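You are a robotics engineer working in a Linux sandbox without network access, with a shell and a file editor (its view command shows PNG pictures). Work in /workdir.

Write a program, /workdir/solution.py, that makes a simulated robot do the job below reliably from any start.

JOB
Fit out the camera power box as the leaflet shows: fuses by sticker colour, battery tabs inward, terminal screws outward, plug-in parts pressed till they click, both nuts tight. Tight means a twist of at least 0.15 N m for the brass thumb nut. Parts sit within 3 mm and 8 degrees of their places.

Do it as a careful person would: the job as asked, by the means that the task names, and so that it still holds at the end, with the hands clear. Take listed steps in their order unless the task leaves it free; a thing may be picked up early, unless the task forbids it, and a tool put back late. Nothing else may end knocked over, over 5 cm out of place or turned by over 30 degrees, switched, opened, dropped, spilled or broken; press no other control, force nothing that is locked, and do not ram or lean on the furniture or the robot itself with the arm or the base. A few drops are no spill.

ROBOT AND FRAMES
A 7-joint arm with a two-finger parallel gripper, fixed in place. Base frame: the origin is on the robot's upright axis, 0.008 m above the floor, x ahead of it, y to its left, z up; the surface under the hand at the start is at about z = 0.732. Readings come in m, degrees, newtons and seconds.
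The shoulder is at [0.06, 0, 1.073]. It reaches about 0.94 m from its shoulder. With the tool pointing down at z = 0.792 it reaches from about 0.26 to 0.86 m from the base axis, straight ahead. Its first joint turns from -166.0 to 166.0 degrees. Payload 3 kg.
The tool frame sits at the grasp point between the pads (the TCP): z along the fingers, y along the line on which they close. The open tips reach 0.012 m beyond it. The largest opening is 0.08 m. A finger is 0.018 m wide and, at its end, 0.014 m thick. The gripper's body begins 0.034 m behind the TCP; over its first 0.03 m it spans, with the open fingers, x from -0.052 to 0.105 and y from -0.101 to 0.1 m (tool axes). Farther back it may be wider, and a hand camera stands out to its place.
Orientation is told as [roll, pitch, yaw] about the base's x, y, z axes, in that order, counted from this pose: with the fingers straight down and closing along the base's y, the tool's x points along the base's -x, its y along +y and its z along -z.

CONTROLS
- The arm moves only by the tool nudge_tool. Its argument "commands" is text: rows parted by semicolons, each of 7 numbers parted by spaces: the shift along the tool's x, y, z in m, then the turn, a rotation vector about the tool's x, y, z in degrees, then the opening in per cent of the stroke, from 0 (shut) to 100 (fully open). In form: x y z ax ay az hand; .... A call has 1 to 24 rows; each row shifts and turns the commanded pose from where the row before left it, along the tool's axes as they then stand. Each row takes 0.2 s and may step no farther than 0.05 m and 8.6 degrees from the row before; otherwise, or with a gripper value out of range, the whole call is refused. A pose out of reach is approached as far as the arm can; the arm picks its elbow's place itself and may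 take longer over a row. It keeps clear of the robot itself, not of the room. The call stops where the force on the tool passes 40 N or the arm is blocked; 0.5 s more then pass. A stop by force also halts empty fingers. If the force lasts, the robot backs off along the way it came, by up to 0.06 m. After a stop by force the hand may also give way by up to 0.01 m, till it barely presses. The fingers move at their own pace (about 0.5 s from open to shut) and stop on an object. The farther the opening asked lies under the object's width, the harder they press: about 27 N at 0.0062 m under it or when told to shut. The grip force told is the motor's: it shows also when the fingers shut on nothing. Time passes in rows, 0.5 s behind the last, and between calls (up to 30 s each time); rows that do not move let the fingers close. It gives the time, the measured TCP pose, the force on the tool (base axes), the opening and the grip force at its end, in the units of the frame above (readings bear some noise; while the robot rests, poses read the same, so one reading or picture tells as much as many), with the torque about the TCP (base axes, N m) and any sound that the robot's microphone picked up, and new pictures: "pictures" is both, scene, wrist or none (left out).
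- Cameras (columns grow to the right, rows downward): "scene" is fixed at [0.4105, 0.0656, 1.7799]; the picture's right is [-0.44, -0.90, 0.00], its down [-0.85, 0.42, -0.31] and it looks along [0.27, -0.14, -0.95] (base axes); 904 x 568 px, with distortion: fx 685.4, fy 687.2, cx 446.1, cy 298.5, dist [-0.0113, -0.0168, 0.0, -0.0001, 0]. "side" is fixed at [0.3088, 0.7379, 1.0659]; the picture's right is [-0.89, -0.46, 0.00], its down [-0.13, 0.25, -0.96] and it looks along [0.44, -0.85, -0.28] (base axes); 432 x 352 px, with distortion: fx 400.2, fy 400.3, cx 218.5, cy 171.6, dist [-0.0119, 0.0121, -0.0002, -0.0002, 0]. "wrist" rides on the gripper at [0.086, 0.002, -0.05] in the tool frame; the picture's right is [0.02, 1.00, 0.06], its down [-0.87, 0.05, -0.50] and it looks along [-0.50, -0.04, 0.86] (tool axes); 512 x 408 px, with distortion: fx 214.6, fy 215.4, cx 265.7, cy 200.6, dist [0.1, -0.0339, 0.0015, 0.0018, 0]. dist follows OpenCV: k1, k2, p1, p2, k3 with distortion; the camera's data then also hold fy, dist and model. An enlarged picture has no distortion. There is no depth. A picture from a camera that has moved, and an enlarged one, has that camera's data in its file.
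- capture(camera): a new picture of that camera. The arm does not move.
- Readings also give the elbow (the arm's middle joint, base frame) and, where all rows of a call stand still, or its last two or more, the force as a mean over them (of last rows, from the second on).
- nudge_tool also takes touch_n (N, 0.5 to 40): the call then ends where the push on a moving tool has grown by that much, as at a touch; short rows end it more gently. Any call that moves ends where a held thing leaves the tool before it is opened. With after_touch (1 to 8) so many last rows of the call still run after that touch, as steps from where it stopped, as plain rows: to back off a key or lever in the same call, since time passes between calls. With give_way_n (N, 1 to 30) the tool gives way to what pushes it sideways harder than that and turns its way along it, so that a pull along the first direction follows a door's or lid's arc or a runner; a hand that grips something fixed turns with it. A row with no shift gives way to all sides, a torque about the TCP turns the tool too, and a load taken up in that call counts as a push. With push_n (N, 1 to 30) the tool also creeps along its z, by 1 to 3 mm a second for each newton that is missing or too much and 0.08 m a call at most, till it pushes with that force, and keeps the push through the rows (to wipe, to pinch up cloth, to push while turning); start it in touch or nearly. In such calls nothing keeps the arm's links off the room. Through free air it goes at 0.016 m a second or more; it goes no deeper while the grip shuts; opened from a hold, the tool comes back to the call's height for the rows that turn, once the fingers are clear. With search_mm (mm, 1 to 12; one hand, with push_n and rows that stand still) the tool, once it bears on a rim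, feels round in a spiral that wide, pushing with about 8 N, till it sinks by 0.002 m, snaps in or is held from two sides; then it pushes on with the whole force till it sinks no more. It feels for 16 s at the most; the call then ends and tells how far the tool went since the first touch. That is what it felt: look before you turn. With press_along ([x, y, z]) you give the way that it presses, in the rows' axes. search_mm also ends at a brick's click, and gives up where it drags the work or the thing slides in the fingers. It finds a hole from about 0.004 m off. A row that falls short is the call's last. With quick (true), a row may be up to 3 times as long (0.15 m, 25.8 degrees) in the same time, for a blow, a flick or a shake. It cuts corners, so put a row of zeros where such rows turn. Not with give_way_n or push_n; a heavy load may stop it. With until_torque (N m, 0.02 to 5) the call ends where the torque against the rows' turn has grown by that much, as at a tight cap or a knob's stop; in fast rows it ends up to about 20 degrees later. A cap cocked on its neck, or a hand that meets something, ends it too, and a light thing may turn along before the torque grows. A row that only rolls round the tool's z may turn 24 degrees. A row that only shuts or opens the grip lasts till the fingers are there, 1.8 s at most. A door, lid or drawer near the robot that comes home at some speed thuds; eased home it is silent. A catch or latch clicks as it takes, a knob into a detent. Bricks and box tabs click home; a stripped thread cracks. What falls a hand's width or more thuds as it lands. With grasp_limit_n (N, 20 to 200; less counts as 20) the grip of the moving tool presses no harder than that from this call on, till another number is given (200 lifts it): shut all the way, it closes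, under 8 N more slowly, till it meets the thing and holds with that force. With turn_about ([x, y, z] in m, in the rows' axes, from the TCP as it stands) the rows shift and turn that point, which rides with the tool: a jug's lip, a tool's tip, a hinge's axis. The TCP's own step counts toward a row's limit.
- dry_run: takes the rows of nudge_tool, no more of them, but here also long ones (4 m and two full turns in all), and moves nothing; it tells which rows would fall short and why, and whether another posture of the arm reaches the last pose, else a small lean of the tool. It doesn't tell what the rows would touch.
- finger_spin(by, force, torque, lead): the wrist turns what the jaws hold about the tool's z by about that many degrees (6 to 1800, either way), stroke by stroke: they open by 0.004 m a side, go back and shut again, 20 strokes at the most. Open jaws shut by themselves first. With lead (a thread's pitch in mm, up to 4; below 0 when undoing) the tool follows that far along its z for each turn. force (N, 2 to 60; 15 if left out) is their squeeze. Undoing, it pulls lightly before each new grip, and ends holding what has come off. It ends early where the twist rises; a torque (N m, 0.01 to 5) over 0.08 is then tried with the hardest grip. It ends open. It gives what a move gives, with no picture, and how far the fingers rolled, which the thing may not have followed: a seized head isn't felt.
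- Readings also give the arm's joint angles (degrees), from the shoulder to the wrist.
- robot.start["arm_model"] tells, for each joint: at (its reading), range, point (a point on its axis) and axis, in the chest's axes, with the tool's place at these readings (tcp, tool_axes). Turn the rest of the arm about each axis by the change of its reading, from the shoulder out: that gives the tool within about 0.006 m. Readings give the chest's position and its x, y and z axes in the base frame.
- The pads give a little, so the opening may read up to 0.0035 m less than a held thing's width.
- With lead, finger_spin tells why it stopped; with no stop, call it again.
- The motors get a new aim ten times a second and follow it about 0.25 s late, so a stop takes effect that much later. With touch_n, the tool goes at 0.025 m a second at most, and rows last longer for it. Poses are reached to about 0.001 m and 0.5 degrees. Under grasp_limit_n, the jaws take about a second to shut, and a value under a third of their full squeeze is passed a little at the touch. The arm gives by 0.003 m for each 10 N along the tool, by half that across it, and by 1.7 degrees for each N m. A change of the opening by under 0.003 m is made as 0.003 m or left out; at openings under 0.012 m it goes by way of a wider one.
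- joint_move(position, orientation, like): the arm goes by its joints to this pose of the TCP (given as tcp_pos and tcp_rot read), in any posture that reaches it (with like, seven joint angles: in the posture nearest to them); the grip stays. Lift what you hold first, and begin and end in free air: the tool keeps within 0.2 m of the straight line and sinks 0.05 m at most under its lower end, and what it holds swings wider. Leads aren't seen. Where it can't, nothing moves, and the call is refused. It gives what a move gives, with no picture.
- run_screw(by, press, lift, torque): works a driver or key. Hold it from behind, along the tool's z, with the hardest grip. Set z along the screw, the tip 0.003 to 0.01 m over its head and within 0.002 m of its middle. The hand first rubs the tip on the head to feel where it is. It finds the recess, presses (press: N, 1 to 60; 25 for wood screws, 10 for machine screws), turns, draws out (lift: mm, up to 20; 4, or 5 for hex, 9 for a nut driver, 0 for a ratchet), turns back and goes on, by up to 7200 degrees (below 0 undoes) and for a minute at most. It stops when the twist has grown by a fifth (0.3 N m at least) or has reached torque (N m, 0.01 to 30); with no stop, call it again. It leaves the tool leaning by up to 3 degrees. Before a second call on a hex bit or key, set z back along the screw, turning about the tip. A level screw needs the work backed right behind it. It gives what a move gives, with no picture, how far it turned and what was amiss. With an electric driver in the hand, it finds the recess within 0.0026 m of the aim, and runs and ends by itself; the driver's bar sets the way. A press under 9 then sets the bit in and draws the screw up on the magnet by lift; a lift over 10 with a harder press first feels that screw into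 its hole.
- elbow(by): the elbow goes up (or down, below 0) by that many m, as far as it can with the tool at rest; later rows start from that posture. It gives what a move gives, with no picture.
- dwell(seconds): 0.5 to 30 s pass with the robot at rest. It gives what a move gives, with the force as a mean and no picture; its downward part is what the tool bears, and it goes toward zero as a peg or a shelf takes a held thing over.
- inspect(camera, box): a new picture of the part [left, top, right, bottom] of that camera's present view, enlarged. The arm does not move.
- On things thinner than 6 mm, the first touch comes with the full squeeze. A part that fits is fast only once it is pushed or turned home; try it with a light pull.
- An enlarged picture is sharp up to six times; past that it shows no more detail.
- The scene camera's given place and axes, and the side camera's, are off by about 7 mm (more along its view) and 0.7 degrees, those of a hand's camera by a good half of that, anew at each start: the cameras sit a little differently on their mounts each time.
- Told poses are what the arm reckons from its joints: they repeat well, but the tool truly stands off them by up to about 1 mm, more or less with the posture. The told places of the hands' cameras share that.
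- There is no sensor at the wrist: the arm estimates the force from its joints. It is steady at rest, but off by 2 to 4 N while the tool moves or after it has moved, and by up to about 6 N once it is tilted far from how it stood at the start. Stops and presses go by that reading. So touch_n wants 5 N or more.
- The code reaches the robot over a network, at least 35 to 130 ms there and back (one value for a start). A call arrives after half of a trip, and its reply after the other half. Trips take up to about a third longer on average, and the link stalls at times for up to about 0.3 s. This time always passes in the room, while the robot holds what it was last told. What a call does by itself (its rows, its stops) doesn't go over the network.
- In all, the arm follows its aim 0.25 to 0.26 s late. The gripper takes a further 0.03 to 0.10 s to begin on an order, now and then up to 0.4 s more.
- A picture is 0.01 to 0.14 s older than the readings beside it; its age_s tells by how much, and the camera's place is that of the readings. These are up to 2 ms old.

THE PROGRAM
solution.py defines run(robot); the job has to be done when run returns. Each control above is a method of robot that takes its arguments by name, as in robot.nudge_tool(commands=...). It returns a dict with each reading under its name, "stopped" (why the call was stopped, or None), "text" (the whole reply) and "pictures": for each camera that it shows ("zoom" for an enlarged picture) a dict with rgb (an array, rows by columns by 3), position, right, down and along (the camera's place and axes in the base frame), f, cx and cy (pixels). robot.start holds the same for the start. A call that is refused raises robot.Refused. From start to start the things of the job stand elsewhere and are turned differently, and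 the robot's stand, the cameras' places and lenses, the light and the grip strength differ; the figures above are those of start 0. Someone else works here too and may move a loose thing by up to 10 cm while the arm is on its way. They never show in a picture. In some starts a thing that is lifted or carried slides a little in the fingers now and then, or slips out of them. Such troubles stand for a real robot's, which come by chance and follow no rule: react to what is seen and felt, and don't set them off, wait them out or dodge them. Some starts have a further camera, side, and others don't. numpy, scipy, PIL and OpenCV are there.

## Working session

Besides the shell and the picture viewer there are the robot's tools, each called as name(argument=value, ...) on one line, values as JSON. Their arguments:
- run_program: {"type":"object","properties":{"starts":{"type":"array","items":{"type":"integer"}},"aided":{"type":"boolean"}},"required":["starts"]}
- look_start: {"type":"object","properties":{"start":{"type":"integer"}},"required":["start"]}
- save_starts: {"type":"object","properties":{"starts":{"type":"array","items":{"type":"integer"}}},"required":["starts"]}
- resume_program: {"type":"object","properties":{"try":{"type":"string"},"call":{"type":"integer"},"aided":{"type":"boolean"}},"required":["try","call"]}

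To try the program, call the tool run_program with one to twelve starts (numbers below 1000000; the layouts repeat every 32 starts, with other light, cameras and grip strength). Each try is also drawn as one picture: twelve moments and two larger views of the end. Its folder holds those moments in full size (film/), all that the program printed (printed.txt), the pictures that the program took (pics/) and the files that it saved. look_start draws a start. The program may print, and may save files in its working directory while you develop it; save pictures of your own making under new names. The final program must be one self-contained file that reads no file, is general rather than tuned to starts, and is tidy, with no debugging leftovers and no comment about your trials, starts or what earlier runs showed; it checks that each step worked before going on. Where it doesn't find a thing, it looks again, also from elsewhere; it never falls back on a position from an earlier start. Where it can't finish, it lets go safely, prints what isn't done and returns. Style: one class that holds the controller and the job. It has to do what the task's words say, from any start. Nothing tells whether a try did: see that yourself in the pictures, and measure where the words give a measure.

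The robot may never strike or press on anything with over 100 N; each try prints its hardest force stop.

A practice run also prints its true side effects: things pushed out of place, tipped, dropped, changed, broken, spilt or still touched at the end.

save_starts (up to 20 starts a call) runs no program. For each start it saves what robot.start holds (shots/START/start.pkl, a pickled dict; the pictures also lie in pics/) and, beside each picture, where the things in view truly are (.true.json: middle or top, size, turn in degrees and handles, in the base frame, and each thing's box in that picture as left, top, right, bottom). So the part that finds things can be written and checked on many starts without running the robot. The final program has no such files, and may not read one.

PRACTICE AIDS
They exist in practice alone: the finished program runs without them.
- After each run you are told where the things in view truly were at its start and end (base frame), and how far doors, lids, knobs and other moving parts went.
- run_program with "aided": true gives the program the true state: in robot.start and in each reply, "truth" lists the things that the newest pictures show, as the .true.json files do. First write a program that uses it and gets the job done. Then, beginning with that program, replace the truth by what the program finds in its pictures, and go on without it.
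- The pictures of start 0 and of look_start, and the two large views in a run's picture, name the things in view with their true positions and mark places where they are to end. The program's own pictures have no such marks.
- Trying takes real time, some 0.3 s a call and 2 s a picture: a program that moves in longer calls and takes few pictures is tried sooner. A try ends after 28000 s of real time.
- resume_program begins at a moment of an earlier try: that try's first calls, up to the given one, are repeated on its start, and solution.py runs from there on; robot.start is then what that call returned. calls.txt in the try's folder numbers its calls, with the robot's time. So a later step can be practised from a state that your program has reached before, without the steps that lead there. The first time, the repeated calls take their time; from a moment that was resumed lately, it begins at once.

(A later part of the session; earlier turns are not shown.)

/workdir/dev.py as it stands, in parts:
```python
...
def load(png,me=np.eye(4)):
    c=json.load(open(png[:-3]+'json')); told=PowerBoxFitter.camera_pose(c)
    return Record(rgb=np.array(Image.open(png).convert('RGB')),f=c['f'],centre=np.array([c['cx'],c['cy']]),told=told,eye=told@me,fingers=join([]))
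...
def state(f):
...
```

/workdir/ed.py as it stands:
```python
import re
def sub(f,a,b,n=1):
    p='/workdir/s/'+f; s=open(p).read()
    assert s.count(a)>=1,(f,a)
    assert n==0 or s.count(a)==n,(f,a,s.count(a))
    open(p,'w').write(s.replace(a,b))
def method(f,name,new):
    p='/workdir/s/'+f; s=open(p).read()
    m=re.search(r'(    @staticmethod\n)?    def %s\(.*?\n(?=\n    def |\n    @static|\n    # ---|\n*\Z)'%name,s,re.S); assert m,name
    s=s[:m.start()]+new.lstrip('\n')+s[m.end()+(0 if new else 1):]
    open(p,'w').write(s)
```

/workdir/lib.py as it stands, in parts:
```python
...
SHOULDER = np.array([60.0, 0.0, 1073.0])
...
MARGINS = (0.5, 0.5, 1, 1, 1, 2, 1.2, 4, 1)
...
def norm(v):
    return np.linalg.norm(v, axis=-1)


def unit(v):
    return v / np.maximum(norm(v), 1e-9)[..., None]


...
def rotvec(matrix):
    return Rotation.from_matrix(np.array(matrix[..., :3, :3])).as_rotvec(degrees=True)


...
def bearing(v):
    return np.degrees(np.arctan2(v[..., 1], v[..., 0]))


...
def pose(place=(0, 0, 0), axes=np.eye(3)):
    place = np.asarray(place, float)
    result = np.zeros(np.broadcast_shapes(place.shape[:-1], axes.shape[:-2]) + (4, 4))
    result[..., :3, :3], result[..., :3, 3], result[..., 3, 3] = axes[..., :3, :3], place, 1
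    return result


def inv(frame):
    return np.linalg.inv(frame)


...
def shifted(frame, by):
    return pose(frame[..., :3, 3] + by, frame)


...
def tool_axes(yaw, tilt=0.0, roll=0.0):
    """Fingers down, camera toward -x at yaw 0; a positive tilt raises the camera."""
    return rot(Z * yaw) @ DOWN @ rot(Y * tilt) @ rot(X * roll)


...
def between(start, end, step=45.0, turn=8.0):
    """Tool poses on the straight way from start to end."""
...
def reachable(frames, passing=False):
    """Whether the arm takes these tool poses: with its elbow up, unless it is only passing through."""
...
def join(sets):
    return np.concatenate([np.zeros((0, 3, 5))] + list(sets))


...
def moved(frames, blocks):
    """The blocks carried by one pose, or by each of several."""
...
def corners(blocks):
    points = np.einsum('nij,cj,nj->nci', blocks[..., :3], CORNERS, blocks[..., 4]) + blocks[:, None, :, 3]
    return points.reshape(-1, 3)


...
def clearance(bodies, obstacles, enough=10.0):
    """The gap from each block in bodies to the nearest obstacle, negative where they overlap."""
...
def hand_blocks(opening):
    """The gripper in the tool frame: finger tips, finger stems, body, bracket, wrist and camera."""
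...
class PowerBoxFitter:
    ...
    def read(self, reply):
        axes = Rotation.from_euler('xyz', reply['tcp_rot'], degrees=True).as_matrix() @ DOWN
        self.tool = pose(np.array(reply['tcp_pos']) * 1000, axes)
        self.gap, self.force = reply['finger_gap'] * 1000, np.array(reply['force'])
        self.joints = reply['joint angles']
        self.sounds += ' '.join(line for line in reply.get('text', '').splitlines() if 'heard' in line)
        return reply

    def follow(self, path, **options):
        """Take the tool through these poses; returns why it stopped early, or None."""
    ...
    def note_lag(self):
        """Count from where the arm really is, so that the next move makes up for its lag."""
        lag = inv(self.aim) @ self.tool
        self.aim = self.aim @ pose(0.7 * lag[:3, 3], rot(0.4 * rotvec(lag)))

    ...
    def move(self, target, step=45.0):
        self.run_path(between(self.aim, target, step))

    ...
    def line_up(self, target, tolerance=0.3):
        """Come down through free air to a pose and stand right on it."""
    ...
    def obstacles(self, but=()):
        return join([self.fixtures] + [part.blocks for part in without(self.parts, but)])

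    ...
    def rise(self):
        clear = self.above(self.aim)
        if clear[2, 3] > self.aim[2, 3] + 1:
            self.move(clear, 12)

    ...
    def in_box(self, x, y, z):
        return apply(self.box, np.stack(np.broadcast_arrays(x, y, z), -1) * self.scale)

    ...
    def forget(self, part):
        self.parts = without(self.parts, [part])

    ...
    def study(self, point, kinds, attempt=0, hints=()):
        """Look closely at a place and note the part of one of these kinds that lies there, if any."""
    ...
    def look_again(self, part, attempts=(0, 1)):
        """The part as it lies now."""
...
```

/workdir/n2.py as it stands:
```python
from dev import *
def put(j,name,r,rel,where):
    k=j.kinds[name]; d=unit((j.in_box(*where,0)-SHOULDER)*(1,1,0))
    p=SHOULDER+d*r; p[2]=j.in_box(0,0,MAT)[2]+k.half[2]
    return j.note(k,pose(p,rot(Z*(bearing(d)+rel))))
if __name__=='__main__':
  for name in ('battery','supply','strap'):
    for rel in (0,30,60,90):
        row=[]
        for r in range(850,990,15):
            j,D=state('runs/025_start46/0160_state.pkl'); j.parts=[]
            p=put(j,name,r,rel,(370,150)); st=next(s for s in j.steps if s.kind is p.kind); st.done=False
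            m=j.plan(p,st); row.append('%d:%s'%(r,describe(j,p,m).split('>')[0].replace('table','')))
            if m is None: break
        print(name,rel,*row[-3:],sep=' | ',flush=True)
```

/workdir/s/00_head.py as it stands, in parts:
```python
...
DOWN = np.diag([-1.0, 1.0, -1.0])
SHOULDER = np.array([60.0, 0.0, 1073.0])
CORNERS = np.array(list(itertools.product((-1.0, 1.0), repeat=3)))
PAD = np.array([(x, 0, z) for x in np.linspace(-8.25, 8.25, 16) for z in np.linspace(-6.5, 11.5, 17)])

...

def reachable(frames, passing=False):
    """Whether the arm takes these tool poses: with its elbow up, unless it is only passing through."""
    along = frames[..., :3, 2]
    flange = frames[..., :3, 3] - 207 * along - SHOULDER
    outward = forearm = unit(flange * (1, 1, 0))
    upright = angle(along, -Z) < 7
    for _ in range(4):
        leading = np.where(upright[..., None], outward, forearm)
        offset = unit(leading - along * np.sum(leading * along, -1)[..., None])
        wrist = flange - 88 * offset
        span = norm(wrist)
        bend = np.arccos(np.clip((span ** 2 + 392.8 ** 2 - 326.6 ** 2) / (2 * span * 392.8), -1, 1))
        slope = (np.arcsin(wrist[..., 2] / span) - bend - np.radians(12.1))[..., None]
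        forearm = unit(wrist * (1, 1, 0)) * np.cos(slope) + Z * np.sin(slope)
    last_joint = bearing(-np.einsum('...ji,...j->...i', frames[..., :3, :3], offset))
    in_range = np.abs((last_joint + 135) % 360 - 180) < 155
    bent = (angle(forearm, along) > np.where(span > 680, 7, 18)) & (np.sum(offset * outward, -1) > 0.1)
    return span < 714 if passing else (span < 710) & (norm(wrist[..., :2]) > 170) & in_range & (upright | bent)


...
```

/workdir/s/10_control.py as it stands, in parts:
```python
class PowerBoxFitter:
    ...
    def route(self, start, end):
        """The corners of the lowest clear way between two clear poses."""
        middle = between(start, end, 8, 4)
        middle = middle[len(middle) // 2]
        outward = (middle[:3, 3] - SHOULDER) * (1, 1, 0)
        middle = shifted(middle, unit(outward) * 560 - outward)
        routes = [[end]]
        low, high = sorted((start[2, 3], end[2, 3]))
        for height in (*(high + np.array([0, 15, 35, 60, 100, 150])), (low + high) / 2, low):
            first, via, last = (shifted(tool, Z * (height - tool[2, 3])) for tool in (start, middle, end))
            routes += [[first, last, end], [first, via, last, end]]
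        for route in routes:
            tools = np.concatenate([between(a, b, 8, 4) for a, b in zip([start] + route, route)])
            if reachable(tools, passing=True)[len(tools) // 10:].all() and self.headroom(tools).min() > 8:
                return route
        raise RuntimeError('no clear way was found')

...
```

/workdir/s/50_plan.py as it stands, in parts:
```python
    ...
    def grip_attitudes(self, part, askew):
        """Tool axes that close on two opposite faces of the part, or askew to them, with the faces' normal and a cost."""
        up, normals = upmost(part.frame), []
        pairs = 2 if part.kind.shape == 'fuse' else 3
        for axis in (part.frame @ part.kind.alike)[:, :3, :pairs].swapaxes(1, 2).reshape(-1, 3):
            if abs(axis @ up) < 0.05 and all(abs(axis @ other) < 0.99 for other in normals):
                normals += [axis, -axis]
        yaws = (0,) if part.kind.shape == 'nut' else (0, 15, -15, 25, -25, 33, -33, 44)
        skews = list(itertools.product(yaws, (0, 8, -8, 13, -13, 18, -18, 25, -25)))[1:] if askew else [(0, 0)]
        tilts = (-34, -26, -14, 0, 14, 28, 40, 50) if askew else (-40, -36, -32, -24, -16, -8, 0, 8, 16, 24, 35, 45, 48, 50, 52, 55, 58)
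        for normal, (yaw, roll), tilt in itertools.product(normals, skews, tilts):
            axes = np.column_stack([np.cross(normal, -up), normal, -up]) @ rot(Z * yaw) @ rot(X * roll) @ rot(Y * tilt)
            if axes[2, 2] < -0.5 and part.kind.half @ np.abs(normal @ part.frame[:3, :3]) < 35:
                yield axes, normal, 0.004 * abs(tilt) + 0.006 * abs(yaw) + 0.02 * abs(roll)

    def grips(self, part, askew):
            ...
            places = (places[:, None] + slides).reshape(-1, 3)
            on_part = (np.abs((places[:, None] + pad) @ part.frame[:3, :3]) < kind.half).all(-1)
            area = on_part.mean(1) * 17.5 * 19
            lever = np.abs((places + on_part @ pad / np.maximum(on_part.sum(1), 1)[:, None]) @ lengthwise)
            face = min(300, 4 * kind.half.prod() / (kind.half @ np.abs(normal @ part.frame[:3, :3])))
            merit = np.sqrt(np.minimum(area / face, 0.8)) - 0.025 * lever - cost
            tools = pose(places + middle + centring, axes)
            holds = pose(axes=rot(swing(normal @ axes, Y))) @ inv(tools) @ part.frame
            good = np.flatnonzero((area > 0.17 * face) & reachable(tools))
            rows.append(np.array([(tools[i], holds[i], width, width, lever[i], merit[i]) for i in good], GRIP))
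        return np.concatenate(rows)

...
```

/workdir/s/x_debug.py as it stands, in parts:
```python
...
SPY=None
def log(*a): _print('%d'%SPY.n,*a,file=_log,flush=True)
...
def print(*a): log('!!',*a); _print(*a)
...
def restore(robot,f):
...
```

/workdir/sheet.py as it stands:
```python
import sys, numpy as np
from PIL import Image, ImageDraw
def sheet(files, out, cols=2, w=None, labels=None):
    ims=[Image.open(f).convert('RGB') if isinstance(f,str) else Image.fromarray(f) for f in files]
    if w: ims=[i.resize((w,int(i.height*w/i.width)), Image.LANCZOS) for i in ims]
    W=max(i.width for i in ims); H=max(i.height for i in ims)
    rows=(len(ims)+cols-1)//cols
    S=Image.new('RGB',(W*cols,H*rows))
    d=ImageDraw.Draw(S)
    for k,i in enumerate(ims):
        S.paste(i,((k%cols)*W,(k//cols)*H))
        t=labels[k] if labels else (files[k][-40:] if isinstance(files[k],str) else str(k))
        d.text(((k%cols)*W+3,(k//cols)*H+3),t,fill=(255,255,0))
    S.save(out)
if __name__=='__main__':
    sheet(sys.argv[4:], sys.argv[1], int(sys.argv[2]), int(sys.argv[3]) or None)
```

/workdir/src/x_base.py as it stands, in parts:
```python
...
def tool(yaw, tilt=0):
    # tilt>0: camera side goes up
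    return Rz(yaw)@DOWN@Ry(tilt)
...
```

```bash
cd /workdir && cat > n3.py <<'E'
from dev import *
j,D=state('runs/025_start46/0160_state.pkl')
p=next(p for p in j.parts if p.kind.name=='battery'); obs=join([j.obstacles([p]),j.keep_out])
c=p.frame[:3,3]; d=unit((c-SHOULDER)*(1,1,0)); top=c[2]+p.kind.half[2]; print(norm((c-SHOULDER)[:2]),top)
A=[(y,t,r) for y in range(0,360,15) for t in range(-60,61,5) for r in range(-50,51,5)]
AX=np.array([tool_axes(bearing(d)+y,t,r) for y,t,r in A])
for op in (1,22,45,80):
    tips=corners(hand_blocks(op)[:2])@AX.swapaxes(1,2)
    w=tips[...,2]<tips[...,2].min(1,keepdims=True)+.5; low=(tips*w[...,None]).sum(1)/w.sum(1)[:,None]
    for inset in (10,5,0,-5,-10,-13,-15,-17,-19,-21,-25):
        pt=np.append((c+d*inset)[:2],top-1); T=pose(pt-low,AX); ok=np.flatnonzero(reachable(T))
        if len(ok):
            room=(clearance(moved(T[ok],hand_blocks(op)),obs,8.)-MARGINS).min(1); ok=ok[room>0]
        if len(ok): print(op,inset,len(ok),[A[i] for i in ok[::max(1,len(ok)//8)]]); 
        if len(ok)>60: break
E
python n3.py; grep -n "battery" -A3 runs/025_start12/log.txt | tail -8 | cut -c1-160; cat start0/pics/000_wrist.json | head -5; python -c "
import pickle;s=pickle.load(open('shots/0/start.pkl','rb'));print(s['arm_model'])"
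```

```text
925.8821101886532 795.7526900695783
45 -25 6 [(150, 60, -10), (150, 60, -5), (165, 60, -20), (180, 60, -35), (195, 60, -50), (195, 60, -45)]
80 -13 2 [(150, 60, -10), (195, 60, -50)]
80 -15 13 [(150, 55, -10), (150, 60, -15), (150, 60, -10), (150, 60, -5), (165, 60, -25), (165, 60, -20), (165, 60, 45), (180, 60, -40), (180, 60, -35), (195, 60, -50), (195, 60, -45), (195, 60, 20), (210, 60, 5)]
80 -17 23 [(15, -55, -20), (150, 50, -5), (150, 55, -5), (150, 60, -10), (165, 55, -20), (165, 60, -20), (180, 60, -40), (195, 55, -50), (195, 60, -50), (195, 60, 20), (210, 55, 5), (345, -55, 20)]
80 -19 41 [(0, -55, 35), (135, 55, -5), (150, 55, -15), (150, 60, -5), (165, 60, -20), (180, 60, -40), (195, 55, -45), (210, 45, 5), (345, -55, 20)]
80 -21 64 [(0, -55, -30), (30, -55, -10), (150, 50, -5), (165, 50, -15), (165, 60, 45), (180, 60, -30), (195, 55, 20), (210, 55, 5)]
36:170   study [347.  76.  11.] battery 0.60 up [0.0, -0.0, 1.0] moved [-0.4 -0.8 -0.7] 0
37:170 MOVE battery [347.  75.  11.] seat t-8/r-0>t-8/r-0 cy o8,8 [112.  95.  15.] t=266
38-181   feel_in True calls 5 [-0.3 -0.1 -0. ] [ 0.7 -0.3 -2.4]
39:187   study [112.  95.  15.] battery 0.76 up [-0.0, -0.0, 1.0] moved [ 0.5  0.4 -0.8] 0
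40:187   DONE battery [ 0.2  0.3 -0.8] 0.2
41-191   study [330.   9.  -3.] strap 0.83 up [-0.0, 0.0, 1.0] moved [-0.1 -0.2  0.6] 0
42-191 MOVE strap [330.   8.  -3.] seat t0/r0>t-0/r-0 cy o8,8 [112.  95.  45.] t=304
43-202   feel_in True calls 6 [-0.2  0.   0.2] [-0.5 -0.5  3.1]
{"position": [0.3476, 0.0651, 1.1029], "right": [-0.0251, 0.998, -0.0596], "down": [0.8654, 0.0515, 0.4985], "along": [0.5004, -0.0391, -0.8649], "f": 214.6, "cx": 265.7, "cy": 200.6, "fy": 215.4, "dist": [0.1, -0.0339, 0.0015, 0.0018, 0], "model": "radial", "age_s": 0.019}{'at': [9.15, -28.66, 0.52, 150.11, 0.3, 58.59, 9.45], 'range': [[-164.0, 164.0], [-99.0, 99.0], [-164.0, 164.0], [6.0, 174.0], [-164.0, 164.0], [-33.0, 179.0], [-209.0, 119.0]], 'point': [[0.06, 0.0, 0.0], [0.06, 0.0, 0.0], [-0.0896, -0.0241, 0.2773], [-0.0183, -0.0119, 0.3169], [0.3473, 0.0494, 0.1869], [0.3473, 0.0494, 0.1869], [0.434, 0.0639, 0.0798]], 'axis': [[0.0, 0.0, 1.0], [-0.159, 0.9873, 0.0], [-0.4735, -0.0763, 0.8775], [-0.1668, 0.986, -0.0043], [0.8415, 0.1401, -0.5217], [-0.1642, 0.9864, 0.0001], [-0.0006, 0.0, -1.0]], 'slides': [False, False, False, False, False, False, False], 'tcp': [0.4339, 0.0639, -0.0202], 'tool_axes': [[-1.0, 0.0, 0.0006], [0.0, 1.0, 0.0], [-0.0006, 0.0, -1.0]]}
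```

```bash
cd /workdir && cat > s/x_t.py <<'E'
def run(robot):
    j=restore(robot,'/workdir/runs/025_start46/0160_state.pkl')
    def drag(p,along,inset,way,n):
        obs=join([j.obstacles([p]),j.keep_out])
        c=p.frame[:3,3]; d=unit((c-SHOULDER)*(1,1,0)); top=corners(p.blocks)[:,2].max()
        ey=p.frame[:3,1]*np.sign(p.frame[:3,1]@d); ex=np.cross(ey,Z)
        A=[(y,t,r) for y in range(0,360,15) for t in range(-60,61,5) for r in range(-50,51,5)]
        AX=np.array([tool_axes(bearing(d)+y,t,r) for y,t,r in A])
        for op in (1.,45.,80.):
            tips=corners(hand_blocks(op)[:2])@AX.swapaxes(1,2)
            w=tips[...,2]<tips[...,2].min(1,keepdims=True)+.5; low=(tips*w[...,None]).sum(1)/w.sum(1)[:,None]
            pt=np.append((c+ey*inset+ex*along)[:2],top); T=pose(pt-low,AX); ok=np.flatnonzero(reachable(T)&reachable(shifted(T,ex*way[0]+ey*way[1]),True))
            if len(ok): ok=ok[(clearance(moved(T[ok],hand_blocks(op)),obs,8.)-MARGINS).min(1)>0]
            if len(ok): ok=ok[(clearance(moved(shifted(T[ok],ex*way[0]+ey*way[1]),hand_blocks(op)),obs,8.)-MARGINS).min(1)>0]
            if len(ok): break
        i=ok[T[ok,2,2].argmin()]; T=T[i]; log('drag',op,A[i],len(ok))
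        j.rise(); j.opening=op
        j.line_up(shifted(T,3*Z),.6); log(' at',(j.tool-T)[:3,3],j.force,j.joints)
        f=lambda:log('  ',((j.tool-T)[:3,3]@np.column_stack([ex,ey,Z])),j.force@np.column_stack([ex,ey,Z]),j.joints)
        o=dict(push_n=n,press_along=(-j.aim[2,:3]).tolist())
        j.follow([j.aim]*5,**o); f()
        for k in range(3):
            j.follow(between(j.aim,shifted(j.aim,(ex*way[0]+ey*way[1])/3),3),**o); f(); SPY.capture(camera='scene')
        j.follow([shifted(j.aim,5*Z),shifted(j.aim,10*Z)]); j.note_lag()
        j.rise(); j.forget(p)
        q=j.study(c+(ex*way[0]+ey*way[1])/2,[p.kind],0,[p.frame]); log((q.frame-p.frame)[:3,3]@np.column_stack([ex,ey,Z])); return q
    try:
        p=j.look_again(next(p for p in j.parts if p.kind.name=='battery'))
        p=drag(p,0,-14,(0,-30),8)
        p=drag(p,0,0,(0,-30),8)
    except Exception: log(traceback.format_exc())
E
./mk s/x_t.py
```

```text
1723 solution.py
```

resume_program(try="025_start46", call=160, aided=true)

```text
start 46: the program ran to its end; ended at 287 s after 19 calls; force stops 0; side effects: none; picture: runs/026_start46/film.png
truly, at the start (base frame, m): stand-by battery middle [0.885, 0.259, 0.771], turned 104.0 degrees; battery strap middle [0.809, 0.179, 0.758], turned -46.0 degrees; orange fuse middle [0.435, 0.672, 0.749], turned 68.0 degrees; terminal block middle [0.373, 0.588, 0.754], turned 30.0 degrees; purple fuse middle [0.414, 0.779, 0.739], turned -109.0 degrees; terminal block middle [0.28, 0.625, 0.747], turned 14.0 degrees; red fuse middle [0.475, 0.543, 0.757], turned 127.0 degrees; terminal block middle [0.337, 0.525, 0.754], turned -149.0 degrees; red fuse middle [0.477, 0.513, 0.749], turned 86.0 degrees; terminal block middle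 [0.37, 0.501, 0.754], turned -37.0 degrees; orange fuse middle [0.448, 0.576, 0.757], turned -46.0 degrees; terminal block middle [0.221, 0.581, 0.744], turned -105.0 degrees; purple fuse middle [0.434, 0.585, 0.749], turned 136.0 degrees; terminal block middle [0.299, 0.674, 0.744], turned -108.0 degrees; relay middle [0.807, 0.239, 0.76], turned -106.0 degrees; supply module middle [0.508, 0.654, 0.761], turned -156.0 degrees
truly, at the end (base frame, m): stand-by battery middle [0.958, 0.222, 0.771], turned 105.0 degrees; battery strap middle [0.809, 0.179, 0.758], turned -46.0 degrees; orange fuse middle [0.435, 0.672, 0.749], turned 68.0 degrees; terminal block middle [0.373, 0.588, 0.754], turned 30.0 degrees; purple fuse middle [0.414, 0.779, 0.739], turned -109.0 degrees; terminal block middle [0.28, 0.625, 0.747], turned 14.0 degrees; red fuse middle [0.475, 0.543, 0.757], turned 127.0 degrees; terminal block middle [0.337, 0.525, 0.754], turned -149.0 degrees; red fuse middle [0.477, 0.513, 0.749], turned 86.0 degrees; terminal block middle [0.37, 0.501, 0.754], turned -37.0 degrees; orange fuse middle [0.448, 0.576, 0.757], turned -46.0 degrees; terminal block middle [0.221, 0.581, 0.744], turned -105.0 degrees; purple fuse middle [0.434, 0.585, 0.749], turned 136.0 degrees; terminal block middle [0.299, 0.674, 0.744], turned -108.0 degrees; relay middle [0.807, 0.239, 0.76], turned -106.0 degrees; supply module middle [0.62, 0.496, 0.765], turned 133.0 degrees
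```

```bash
cd /workdir && cat $(ls -d runs/* | tail -1)/log.txt | cut -c1-220
```

```text
164   study [405. 153.  12.] battery 0.93 up [0.0, -0.0, 1.0] moved [ 0.1  0.1 -0. ] 0
164 drag 80.0 (150, 60, -10) 4
166  at [-0.2  0.1  2.7] [-3.3  0.1  2.5] [34.9, 80.6, -42.6, 53.4, -32.3, 21.3, -91.6]
167    [-0.4 -0.2  0.5] [ 0.1 -5.9  7.7] [34.8, 81.0, -42.7, 53.1, -32.4, 20.9, -91.0]
168    [-0.  -9.2  0.3] [ 1.8 -1.4  6.5] [37.5, 79.4, -44.9, 58.7, -33.7, 17.8, -87.6]
169     >> taken
170    [ -0.2 -19.8  -1.2] [ 1.5 -2.8  5.8] [39.8, 78.0, -46.4, 63.5, -34.9, 15.7, -85.4]
171     >> taken
172    [ -0.1 -29.8  -4.7] [ 0.7 -4.2  5.1] [41.9, 77.3, -47.8, 67.4, -35.9, 13.9, -83.6]
173     >> taken
179   study [398. 139.  12.] battery 0.93 up [0.0, -0.0, 1.0] moved [ 0.3 -0.2  0. ] 0
179 [ 0.3 -0.   0. ]
179 Traceback (most recent call last):
  File "solution.py", line 1722, in run
    p=drag(p,0,0,(0,-30),8)
  File "solution.py", line 1708, in drag
    i=ok[T[ok,2,2].argmin()]; T=T[i]; log('drag',op,A[i],len(ok))
         ~~~~~~~~~~~~~~~~^^
ValueError: attempt to get argmin of an empty sequence
```

```bash
cd /workdir && python - <<'E'
from ed import *
sub('x_t.py',"""        p=drag(p,0,-14,(0,-30),8)
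        p=drag(p,0,0,(0,-30),8)
""","""        p=drag(p,-35,-15.5,(-45,-18),8)
        p=drag(p,-35,-12,(-30,-20),8)
        p=drag(p,-35,-12,(-20,-20),6)
        p=drag(p,-35,0,(-20,-20),6)
        p=drag(p,-35,0,(0,-20),5)
""")
sub('x_t.py',"; SPY.capture(camera='scene')","")
sub('x_t.py',",j.force@np.column_stack([ex,ey,Z]),j.joints)",",j.force@np.column_stack([ex,ey,Z]))")
E
./mk s/x_t.py
```

```text
1726 solution.py
```

resume_program(try="025_start46", call=160, aided=true)

```text
start 46: the program ran to its end; ended at 329 s after 42 calls; force stops 0; side effects: none; picture: runs/027_start46/film.png
truly, at the start (base frame, m): stand-by battery middle [0.885, 0.259, 0.771], turned 104.0 degrees; battery strap middle [0.809, 0.179, 0.758], turned -46.0 degrees; orange fuse middle [0.435, 0.672, 0.749], turned 68.0 degrees; terminal block middle [0.373, 0.588, 0.754], turned 30.0 degrees; purple fuse middle [0.414, 0.779, 0.739], turned -109.0 degrees; terminal block middle [0.28, 0.625, 0.747], turned 14.0 degrees; red fuse middle [0.475, 0.543, 0.757], turned 127.0 degrees; terminal block middle [0.337, 0.525, 0.754], turned -149.0 degrees; red fuse middle [0.477, 0.513, 0.749], turned 86.0 degrees; terminal block middle [0.37, 0.501, 0.754], turned -37.0 degrees; orange fuse middle [0.448, 0.576, 0.757], turned -46.0 degrees; terminal block middle [0.221, 0.581, 0.744], turned -105.0 degrees; purple fuse middle [0.434, 0.585, 0.749], turned 136.0 degrees; terminal block middle [0.299, 0.674, 0.744], turned -108.0 degrees; relay middle [0.807, 0.239, 0.76], turned -106.0 degrees; supply module middle [0.508, 0.654, 0.761], turned -156.0 degrees
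truly, at the end (base frame, m): stand-by battery middle [0.935, 0.227, 0.771], turned 86.0 degrees; battery strap middle [0.809, 0.179, 0.758], turned -46.0 degrees; orange fuse middle [0.435, 0.672, 0.749], turned 68.0 degrees; terminal block middle [0.373, 0.588, 0.754], turned 30.0 degrees; purple fuse middle [0.414, 0.779, 0.739], turned -109.0 degrees; terminal block middle [0.28, 0.625, 0.747], turned 14.0 degrees; red fuse middle [0.475, 0.543, 0.757], turned 127.0 degrees; terminal block middle [0.337, 0.525, 0.754], turned -149.0 degrees; red fuse middle [0.477, 0.513, 0.749], turned 86.0 degrees; terminal block middle [0.37, 0.501, 0.754], turned -37.0 degrees; orange fuse middle [0.448, 0.576, 0.757], turned -46.0 degrees; terminal block middle [0.221, 0.581, 0.744], turned -105.0 degrees; purple fuse middle [0.434, 0.585, 0.749], turned 136.0 degrees; terminal block middle [0.299, 0.674, 0.744], turned -108.0 degrees; relay middle [0.807, 0.239, 0.76], turned -106.0 degrees; supply module middle [0.62, 0.496, 0.765], turned 133.0 degrees
```

```bash
cd /workdir && cat $(ls -d runs/* | tail -1)/log.txt | cut -c1-220
```

```text
164   study [405. 153.  12.] battery 0.93 up [-0.0, -0.0, 1.0] moved [ 0.  -0.1 -0.2] 0
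164 drag 80.0 (150, 50, -5) 18
168  at [ 0.2 -0.2  2.9] [-3.3  0.   1.8] [28.7, 76.1, -27.2, 51.7, -30.7, 22.5, -106.0]
169    [-0.1  0.8 -0.1] [ 0. -6.  8.]
170    [-12.5  -4.1   1.4] [ 4.6 -1.7  9.6]
171    [-30.2 -10.9  -2.3] [ 1.3 -2.7  1.7]
172    [-45.8 -17.6 -14.7] [ 0.  -3.7  0.7]
178   study [380. 156.  11.] battery 0.93 up [0.0, -0.0, 1.0] moved [-9.8 -0.6 -0.1] 4
178 [-8.3 -5.2 -0.1]
178 drag 80.0 (150, 55, -5) 13
180  at [ 0.5 -0.3  3.1] [-3.5 -0.4  1.2] [33.0, 77.9, -34.6, 53.1, -31.7, 19.3, -98.8]
181    [0.  0.8 0.1] [ 1.6 -5.3  8. ]
182    [-6.8 -5.   0.6] [ 5.6 -0.4 10.3]
183    [-16.  -12.2   0.2] [ 4.1 -1.8  7.1]
184    [-29.3 -20.3  -5.4] [ 0.6 -2.7  0.7]
190   study [376. 152.  11.] battery 0.98 up [0.0, -0.0, 1.0] moved [ -6.8 -11.6   0.2] 14
190 [  0.5 -13.4   0.2]
190 drag 80.0 (30, -45, -5) 50
192  at [-0.2 -0.5  3.6] [-1.1 -0.5  1.3] [11.9, 73.8, 13.4, 50.6, 37.1, 23.9, -64.8]
193    [0.4 0.1 0.4] [-0.8 -3.9  5.2]
194    [-4.2 -4.7  0.4] [3.9 0.8 5. ]
195    [-9.6 -9.9  0. ] [4.4 1.4 4.8]
196    [-20.2 -18.8  -5. ] [ 0.6 -0.4  0.9]
202   study [373. 141.  12.] battery 1.01 up [-0.0, 0.0, 1.0] moved [-2.  -1.  -0.1] 1
202 [-0.7 -2.1 -0.1]
202 Traceback (most recent call last):
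  File "solution.py", line 1724, in run
    p=drag(p,-35,0,(-20,-20),6)
  File "solution.py", line 1708, in drag
    i=ok[T[ok,2,2].argmin()]; T=T[i]; log('drag',op,A[i],len(ok))
         ~~~~~~~~~~~~~~~~^^
ValueError: attempt to get argmin of an empty sequence
```

```bash
cd /workdir && python - <<'E'
from ed import *
sub('x_t.py',"""        p=drag(p,-35,-15.5,(-45,-18),8)
        p=drag(p,-35,-12,(-30,-20),8)
        p=drag(p,-35,-12,(-20,-20),6)
        p=drag(p,-35,0,(-20,-20),6)
        p=drag(p,-35,0,(0,-20),5)
""","""        p=drag(p,-25,-14,(-36,-10),18)
        p=drag(p,-25,-11,(-30,-12),18)
        p=drag(p,-25,-8,(-20,-12),14)
        p=drag(p,-25,0,(-20,-20),14)
        p=drag(p,-25,0,(0,-20),14)
""")
E
./mk s/x_t.py
```

```text
1726 solution.py
```

resume_program(try="025_start46", call=160)

```text
start 46: the program ran to its end; ended at 287 s after 16 calls; force stops 0; side effects: none; picture: runs/028_start46/film.png
truly, at the start (base frame, m): stand-by battery middle [0.885, 0.259, 0.771], turned 104.0 degrees; battery strap middle [0.809, 0.179, 0.758], turned -46.0 degrees; orange fuse middle [0.435, 0.672, 0.749], turned 68.0 degrees; terminal block middle [0.373, 0.588, 0.754], turned 30.0 degrees; purple fuse middle [0.414, 0.779, 0.739], turned -109.0 degrees; terminal block middle [0.28, 0.625, 0.747], turned 14.0 degrees; red fuse middle [0.475, 0.543, 0.757], turned 127.0 degrees; terminal block middle [0.337, 0.525, 0.754], turned -149.0 degrees; red fuse middle [0.477, 0.513, 0.749], turned 86.0 degrees; terminal block middle [0.37, 0.501, 0.754], turned -37.0 degrees; orange fuse middle [0.448, 0.576, 0.757], turned -46.0 degrees; terminal block middle [0.221, 0.581, 0.744], turned -105.0 degrees; purple fuse middle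 [0.434, 0.585, 0.749], turned 136.0 degrees; terminal block middle [0.299, 0.674, 0.744], turned -108.0 degrees; relay middle [0.807, 0.239, 0.76], turned -106.0 degrees; supply module middle [0.508, 0.654, 0.761], turned -156.0 degrees
truly, at the end (base frame, m): stand-by battery middle [0.957, 0.22, 0.771], turned 103.0 degrees; battery strap middle [0.809, 0.179, 0.758], turned -46.0 degrees; orange fuse middle [0.435, 0.672, 0.749], turned 68.0 degrees; terminal block middle [0.373, 0.588, 0.754], turned 30.0 degrees; purple fuse middle [0.414, 0.779, 0.739], turned -109.0 degrees; terminal block middle [0.28, 0.625, 0.747], turned 14.0 degrees; red fuse middle [0.475, 0.543, 0.757], turned 127.0 degrees; terminal block middle [0.337, 0.525, 0.754], turned -149.0 degrees; red fuse middle [0.477, 0.513, 0.749], turned 86.0 degrees; terminal block middle [0.37, 0.501, 0.754], turned -37.0 degrees; orange fuse middle [0.448, 0.576, 0.757], turned -46.0 degrees; terminal block middle [0.221, 0.581, 0.744], turned -105.0 degrees; purple fuse middle [0.434, 0.585, 0.749], turned 136.0 degrees; terminal block middle [0.299, 0.674, 0.744], turned -108.0 degrees; relay middle [0.807, 0.239, 0.76], turned -106.0 degrees; supply module middle [0.62, 0.496, 0.765], turned 133.0 degrees
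```

```bash
cd /workdir && cat $(ls -d runs/* | tail -1)/log.txt | cut -c1-220
```

```text
164   study [405. 153.  12.] battery 0.93 up [-0.0, -0.0, 1.0] moved [ 0.  -0.1 -0.2] 0
164 drag 80.0 (150, 55, -5) 15
166  at [-0.   0.5  2.6] [-3.6 -0.5  1.1] [32.3, 78.4, -36.0, 53.4, -30.2, 17.9, -99.2]
167    [-1.9  2.9 -0.8] [-0.7 -2.4 16.5]
168    [-13.4  -0.8  -0.8] [ 0.3 -2.9 17. ]
169    [-21.5  -3.3  -0.6] [ 6.5 -1.1 19. ]
170    [-37.9  -6.5  -1.3] [ 0.9 -2.5 18.3]
176   study [386. 158.  11.] battery 0.93 up [-0.0, -0.0, 1.0] moved [ 1.3 -2.   0.1] 2
176 [ 2.1 -1.1  0.1]
176 Traceback (most recent call last):
  File "solution.py", line 1722, in run
    p=drag(p,-25,-11,(-30,-12),18)
  File "solution.py", line 1708, in drag
    i=ok[T[ok,2,2].argmin()]; T=T[i]; log('drag',op,A[i],len(ok))
         ~~~~~~~~~~~~~~~~^^
ValueError: attempt to get argmin of an empty sequence
```

```bash
cd /workdir && cat > s/x_t.py <<'E'
def run(robot):
    j=restore(robot,'/workdir/runs/025_start46/0160_state.pkl')
    def drag(p,along,inset,way,n):
        obs=join([j.obstacles([p]),j.keep_out])
        c=p.frame[:3,3]; d=unit((c-SHOULDER)*(1,1,0)); top=corners(p.blocks)[:,2].max()
        ey=p.frame[:3,1]*np.sign(p.frame[:3,1]@d); ex=np.cross(ey,Z)
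        A=[(y,t,r) for y in range(0,360,15) for t in range(-60,61,5) for r in (-25,-20,-15,-10,-5,5,10,15,20,25)]
        AX=np.array([tool_axes(bearing(d)+y,t,r) for y,t,r in A])
        for op in (45.,80.):
            low=np.einsum('nij,nj->ni',AX,np.column_stack([-8.5*np.sign(AX[:,2,0].round(3)),op/2*np.sign(AX[:,2,1]),np.full(len(AX),12)]))
            pt=np.append((c+ey*inset+ex*along)[:2],top); T=pose(pt-low,AX); ok=np.flatnonzero(reachable(shifted(T,-9*d)))
            if len(ok): ok=ok[(clearance(moved(T[ok],hand_blocks(op)),join([obs,moved(pose(-2*Z),p.blocks)]),8.)-MARGINS).min(1)>0]
            if len(ok): ok=ok[(clearance(moved(shifted(T[ok],ex*way[0]+ey*way[1]),hand_blocks(op)),obs,8.)-MARGINS).min(1)>0]
            if len(ok): break
        if not len(ok): log('none'); return p
        i=ok[T[ok,2,2].argmin()]; T=T[i]; log('drag',op,A[i],len(ok))
        j.rise(); j.opening=op
        j.line_up(shifted(T,3*Z),.6); log(' at',(j.tool-T)[:3,3],j.force,j.joints)
        f=lambda:log('  ',((j.tool-T)[:3,3]@np.column_stack([ex,ey,Z])),j.force@np.column_stack([ex,ey,Z]))
        o=dict(push_n=n,press_along=(-j.aim[2,:3]).tolist())
        j.follow([j.aim]*5,**o); f()
        for k in range(3):
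            j.follow(between(j.aim,shifted(j.aim,(ex*way[0]+ey*way[1])/3),3),**o); f()
        j.follow([shifted(j.aim,5*Z),shifted(j.aim,10*Z)]); j.note_lag()
        j.rise(); j.forget(p)
        q=j.study(c+(ex*way[0]+ey*way[1])/2,[p.kind],0,[p.frame]); log((q.frame-p.frame)[:3,3]@np.column_stack([ex,ey,Z])); return q
    try:
        p=j.look_again(next(p for p in j.parts if p.kind.name=='battery'))
        p=drag(p,-25,-13,(-36,-10),14)
        p=drag(p,-25,-11,(-30,-12),14)
        p=drag(p,-25,-8,(-20,-12),14)
        p=drag(p,-25,0,(-20,-20),14)
        p=drag(p,-25,0,(0,-20),14)
    except Exception: log(traceback.format_exc())
E
./mk s/x_t.py
```

```text
1726 solution.py
```

resume_program(try="025_start46", call=160)

```text
start 46: the program ran to its end; ended at 320 s after 40 calls; force stops 0; side effects: none; picture: runs/029_start46/film.png
truly, at the start (base frame, m): stand-by battery middle [0.885, 0.259, 0.771], turned 104.0 degrees; battery strap middle [0.809, 0.179, 0.758], turned -46.0 degrees; orange fuse middle [0.435, 0.672, 0.749], turned 68.0 degrees; terminal block middle [0.373, 0.588, 0.754], turned 30.0 degrees; purple fuse middle [0.414, 0.779, 0.739], turned -109.0 degrees; terminal block middle [0.28, 0.625, 0.747], turned 14.0 degrees; red fuse middle [0.475, 0.543, 0.757], turned 127.0 degrees; terminal block middle [0.337, 0.525, 0.754], turned -149.0 degrees; red fuse middle [0.477, 0.513, 0.749], turned 86.0 degrees; terminal block middle [0.37, 0.501, 0.754], turned -37.0 degrees; orange fuse middle [0.448, 0.576, 0.757], turned -46.0 degrees; terminal block middle [0.221, 0.581, 0.744], turned -105.0 degrees; purple fuse middle [0.434, 0.585, 0.749], turned 136.0 degrees; terminal block middle [0.299, 0.674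, 0.744], turned -108.0 degrees; relay middle [0.807, 0.239, 0.76], turned -106.0 degrees; supply module middle [0.508, 0.654, 0.761], turned -156.0 degrees
truly, at the end (base frame, m): stand-by battery middle [0.963, 0.232, 0.771], turned 117.0 degrees; battery strap middle [0.809, 0.179, 0.758], turned -46.0 degrees; orange fuse middle [0.435, 0.672, 0.749], turned 68.0 degrees; terminal block middle [0.373, 0.588, 0.754], turned 30.0 degrees; purple fuse middle [0.414, 0.779, 0.739], turned -109.0 degrees; terminal block middle [0.28, 0.625, 0.747], turned 14.0 degrees; red fuse middle [0.475, 0.543, 0.757], turned 127.0 degrees; terminal block middle [0.337, 0.525, 0.754], turned -149.0 degrees; red fuse middle [0.477, 0.513, 0.749], turned 86.0 degrees; terminal block middle [0.37, 0.501, 0.754], turned -37.0 degrees; orange fuse middle [0.448, 0.576, 0.757], turned -46.0 degrees; terminal block middle [0.221, 0.581, 0.744], turned -105.0 degrees; purple fuse middle [0.434, 0.585, 0.749], turned 136.0 degrees; terminal block middle [0.299, 0.674, 0.744], turned -108.0 degrees; relay middle [0.807, 0.239, 0.76], turned -106.0 degrees; supply module middle [0.62, 0.496, 0.765], turned 133.0 degrees
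```

```bash
cd /workdir && cat $(ls -d runs/* | tail -1)/log.txt | cut -c1-220
```

```text
164   study [405. 153.  12.] battery 0.93 up [-0.0, -0.0, 1.0] moved [ 0.  -0.1 -0.2] 0
164 drag 45.0 (45, -35, 25) 3
166  at [ 0.4 -0.1  3.4] [-1.8  0.   0.7] [20.1, 85.4, -7.7, 33.9, 18.4, 19.4, -43.6]
167    [-0.3  1.4  0.6] [-0.9 -6.7 13.3]
168    [-7.8 -1.4  0.4] [ 6.4  0.3 13.4]
169    [-22.1  -3.9   0.7] [ 3.6  2.6 14.4]
170    [-35.5  -7.8  -1.3] [ 1.7  2.  12.1]
176   study [386. 158.  11.] battery 1.00 up [-0.0, 0.0, 1.0] moved [-0.   6.7 -0.1] 7
176 [-3.2  5.9 -0.1]
176 drag 80.0 (75, -20, 25) 37
178  at [-0.2 -0.   2.7] [-0.5  0.1  0.9] [15.3, 80.8, 2.2, 37.6, 15.7, 32.5, -80.6]
179    [0.5 2.9 0. ] [-1.8 -4.9 11.8]
180    [-4.5 -0.4 -0.1] [ 7.7 -1.1 14.7]
181    [-16.1  -4.5   0.2] [ 6.   1.3 12. ]
182    [-27.9  -8.4   0.3] [ 1.9  1.4 13.8]
188   study [388. 160.  11.] battery 0.96 up [-0.0, 0.0, 1.0] moved [-2.2  3.4  0.4] 4
188 [-3.2  2.3  0.4]
188 drag 80.0 (60, -30, 25) 8
190  at [-0.   0.4  2.7] [-1.5 -0.6  1.3] [16.9, 82.4, 1.8, 37.7, 18.5, 23.8, -65.7]
191    [0.6 2.5 0. ] [-1.8 -5.5 12.3]
192    [-1.7 -1.1 -0.3] [ 5.3  2.7 13.3]
193    [-8.1 -6.  -0.2] [ 4.5  1.4 11.8]
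194    [-14.2  -9.6  -0.1] [ 6.3  0.8 15.5]
200   study [391. 161.  12.] battery 1.01 up [-0.0, 0.0, 1.0] moved [-1.  -0.1 -0.3] 0
200 [-0.9 -0.4 -0.3]
200 none
200 none
```

```bash
cd /workdir && cat > s/x_t.py <<'E'
def run(robot):
    j=restore(robot,'/workdir/runs/025_start46/0160_state.pkl')
    try:
        d=unit((j.in_box(330,-150,0)-SHOULDER)*(1,1,0)); j.rise(); j.opening=80.
        for a in [(0,0,0),(0,-16,0),(0,-32,0),(0,-40,0),(30,-34,0),(30,-34,13),(60,-34,8),(60,-34,18),(60,-26,25),(90,0,18),(90,0,25),(75,-14,18),(120,40,8),(120,40,18),(150,40,0),(180,45,0),(180,24,0),(-30,-34,0),(-60,-34,-13),(-90,0,-18),(-105,14,-18),(-120,40,-8)]:
            R=np.arange(700,1000.); P=SHOULDER+d*R[:,None]; P[:,2]=830
            T=pose(P,tool_axes(bearing(d)+a[0],*a[1:])); ok=np.flatnonzero(reachable(T))
            if not len(ok): log(a,'none'); continue
            T=T[ok[-1]]; r0=R[ok[-1]]
            try: j.move(shifted(j.aim,30*Z-d*100)); j.move(shifted(T,30*Z-d*100)); j.move(T)
            except RuntimeError as e: log(a,e); continue
            q=j.joints
            s=SPY.r.nudge_tool(commands='; '.join(['%f %f %f 0 0 0 100'%tuple(d@T[:3,:3]*.003)]*12)); j.read(s); j.aim=j.tool.copy()
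            log(a,r0,'q4 %.0f>%.0f'%(q[3],j.joints[3]),'extra %.1f dz %.1f rot %.1f'%((j.tool-T)[:3,3]@d,(j.tool-T)[2,3],norm(rotvec(inv(T)@j.tool))),(s['stopped'] or '')[:60])
    except Exception: log(traceback.format_exc())
E
./mk s/x_t.py
```

```text
1707 solution.py
```

resume_program(try="025_start46", call=160)

```text
start 46: the program ran to its end; ended at 411 s after 89 calls; force stops 0; side effects: none; picture: runs/030_start46/film.png
truly, at the start (base frame, m): stand-by battery middle [0.885, 0.259, 0.771], turned 104.0 degrees; battery strap middle [0.809, 0.179, 0.758], turned -46.0 degrees; orange fuse middle [0.435, 0.672, 0.749], turned 68.0 degrees; terminal block middle [0.373, 0.588, 0.754], turned 30.0 degrees; purple fuse middle [0.414, 0.779, 0.739], turned -109.0 degrees; terminal block middle [0.28, 0.625, 0.747], turned 14.0 degrees; red fuse middle [0.475, 0.543, 0.757], turned 127.0 degrees; terminal block middle [0.337, 0.525, 0.754], turned -149.0 degrees; red fuse middle [0.477, 0.513, 0.749], turned 86.0 degrees; terminal block middle [0.37, 0.501, 0.754], turned -37.0 degrees; orange fuse middle [0.448, 0.576, 0.757], turned -46.0 degrees; terminal block middle [0.221, 0.581, 0.744], turned -105.0 degrees; purple fuse middle [0.434, 0.585, 0.749], turned 136.0 degrees; terminal block middle [0.299, 0.674, 0.744], turned -108.0 degrees; relay middle [0.807, 0.239, 0.76], turned -106.0 degrees; supply module middle [0.508, 0.654, 0.761], turned -156.0 degrees
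truly, at the end (base frame, m): stand-by battery middle [0.958, 0.222, 0.771], turned 105.0 degrees; battery strap middle [0.809, 0.179, 0.758], turned -46.0 degrees; orange fuse middle [0.435, 0.672, 0.749], turned 68.0 degrees; terminal block middle [0.373, 0.588, 0.754], turned 30.0 degrees; purple fuse middle [0.414, 0.779, 0.739], turned -109.0 degrees; terminal block middle [0.28, 0.625, 0.747], turned 14.0 degrees; red fuse middle [0.475, 0.543, 0.757], turned 127.0 degrees; terminal block middle [0.337, 0.525, 0.754], turned -149.0 degrees; red fuse middle [0.477, 0.513, 0.749], turned 86.0 degrees; terminal block middle [0.37, 0.501, 0.754], turned -37.0 degrees; orange fuse middle [0.448, 0.576, 0.757], turned -46.0 degrees; terminal block middle [0.221, 0.581, 0.744], turned -105.0 degrees; purple fuse middle [0.434, 0.585, 0.749], turned 136.0 degrees; terminal block middle [0.299, 0.674, 0.744], turned -108.0 degrees; relay middle [0.807, 0.239, 0.76], turned -106.0 degrees; supply module middle [0.62, 0.496, 0.765], turned 133.0 degrees
```

```bash
cd /workdir && cat $(ls -d runs/* | tail -1)/log.txt | cut -c1-220
```

```text
163 (0, 0, 0) 797.0 q4 45>25 extra 9.6 dz 0.9 rot 0.2 
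166 (0, -16, 0) 848.0 q4 44>30 extra 9.2 dz 0.2 rot 0.3 
169 (0, -32, 0) 885.0 q4 46>25 extra 9.5 dz 0.5 rot 0.2 
172 (0, -40, 0) 896.0 q4 46>31 extra 9.3 dz 0.2 rot 0.4 
175 (30, -34, 0) 875.0 q4 48>26 extra 12.1 dz -0.8 rot 0.1 
178 (30, -34, 13) 890.0 q4 46>27 extra 10.2 dz -0.1 rot 0.1 
181 (60, -34, 8) 860.0 q4 47>30 extra 12.3 dz -0.6 rot 0.2 
184 (60, -34, 18) 880.0 q4 48>28 extra 12.8 dz 0.3 rot 0.2 
187 (60, -26, 25) 887.0 q4 47>30 extra 10.8 dz 1.2 rot 0.2 
190 (90, 0, 18) 853.0 q4 45>26 extra 10.6 dz 0.4 rot 0.2 
193 (90, 0, 25) 871.0 q4 45>26 extra 9.6 dz 2.2 rot 0.1 
196 (75, -14, 18) 860.0 q4 46>29 extra 10.3 dz 0.1 rot 0.2 
199 (120, 40, 8) 863.0 q4 47>29 extra 12.9 dz -0.8 rot 0.2 
202 (120, 40, 18) 882.0 q4 46>25 extra 13.7 dz 0.4 rot 0.3 
205 (150, 40, 0) 882.0 q4 46>25 extra 12.8 dz 1.7 rot 0.2 
208 (180, 45, 0) 900.0 q4 42>27 extra 9.8 dz 0.1 rot 0.1 
211 (180, 24, 0) 868.0 q4 45>25 extra 9.8 dz 0.1 rot 0.1 
215 (-30, -34, 0) 875.0 q4 47>28 extra 11.8 dz -0.1 rot 0.3 
218 (-60, -34, -13) 871.0 q4 48>27 extra 12.4 dz -0.1 rot 0.2 
221 (-90, 0, -18) 853.0 q4 47>29 extra 10.5 dz 0.4 rot 0.2 
224 (-105, 14, -18) 860.0 q4 44>25 extra 9.7 dz -0.1 rot 0.1 
227 (-120, 40, -8) 863.0 q4 45>23 extra 11.9 dz -0.3 rot 0.4 
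```

```bash
cd /workdir && python - <<'E'
from ed import *
sub('00_head.py','''def reachable(frames, passing=False):
    """Whether the arm takes these tool poses: with its elbow up, unless it is only passing through."""''','''def reachable(frames, stretch=710.0, passing=False):
    """Whether the arm takes these tool poses: with its elbow up, unless it is only passing through.

    stretch is how far the wrist may be from the shoulder.
    """''')
sub('00_head.py',"    return span < 714 if passing else (span < 710) & (norm(wrist[..., :2]) > 170) & in_range & (upright | bent)",
"    return (span < stretch) & (passing | (norm(wrist[..., :2]) > 170) & in_range & (upright | bent))")
sub('00_head.py',"SHOULDER = np.array([60.0, 0.0, 1073.0])\n","SHOULDER = np.array([60.0, 0.0, 1073.0])\nFULL_STRETCH = 719.0\n")
sub('10_control.py',"reachable(tools, passing=True)","reachable(tools, FULL_STRETCH, passing=True)")
sub('50_plan.py',"""            good = np.flatnonzero((area > 0.17 * face) & reachable(tools))
""","""            merit -= 0.4 * ~reachable(tools)
            good = np.flatnonzero((area > 0.17 * face) & reachable(tools, FULL_STRETCH - (1 if askew else 6)))
""")
sub('50_plan.py',"""        skews = list(itertools.product(yaws, (0, 8, -8, 13, -13, 18, -18, 25, -25)))[1:] if askew else [(0, 0)]
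""","""        rolls = (0, 8, -8, 13, -13, 18, -18, 25, -25) + ((30, -30, 35, -35) if part.kind.large else ())
        skews = list(itertools.product(yaws, rolls))[1:] if askew else [(0, 0)]
""")
E
sed -i 's/range(850,990,15)/range(840,990,10)/' n2.py; python n2.py
```

```text
battery | 0 | 930: t45/r0 | 940:* t40/r-13 | 950:NONE
battery | 30 | 920:* t40/r0 | 930:* t50/r0 | 940:NONE
battery | 60 | 890:* t-34/r-8 | 900:* t-34/r-13 | 910:NONE
battery | 90 | 870:* t28/r-13 | 880:* t-34/r13 | 890:NONE
supply | 0 | 920: t-36/r0 | 930: t45/r0 | 940:NONE
supply | 30 | 910:* t40/r0 | 920:* t40/r0 | 930:NONE
supply | 60 | 880:* t-34/r-8 | 890:* t40/r13 | 900:NONE
supply | 90 | 860:* t0/r-18 | 870:* t-26/r-13 | 880:NONE
strap | 0 | 920: t35/r0 | 930: t35/r0 | 940:NONE
strap | 30 | 900:* t-34/r0 | 910:* t28/r0 | 920:NONE
strap | 60 | 860:* t-34/r0 | 870:* t-34/r0 | 880:NONE
strap | 90 | 840:* t-26/r0 | 850:* t-34/r0 | 860:NONE
```

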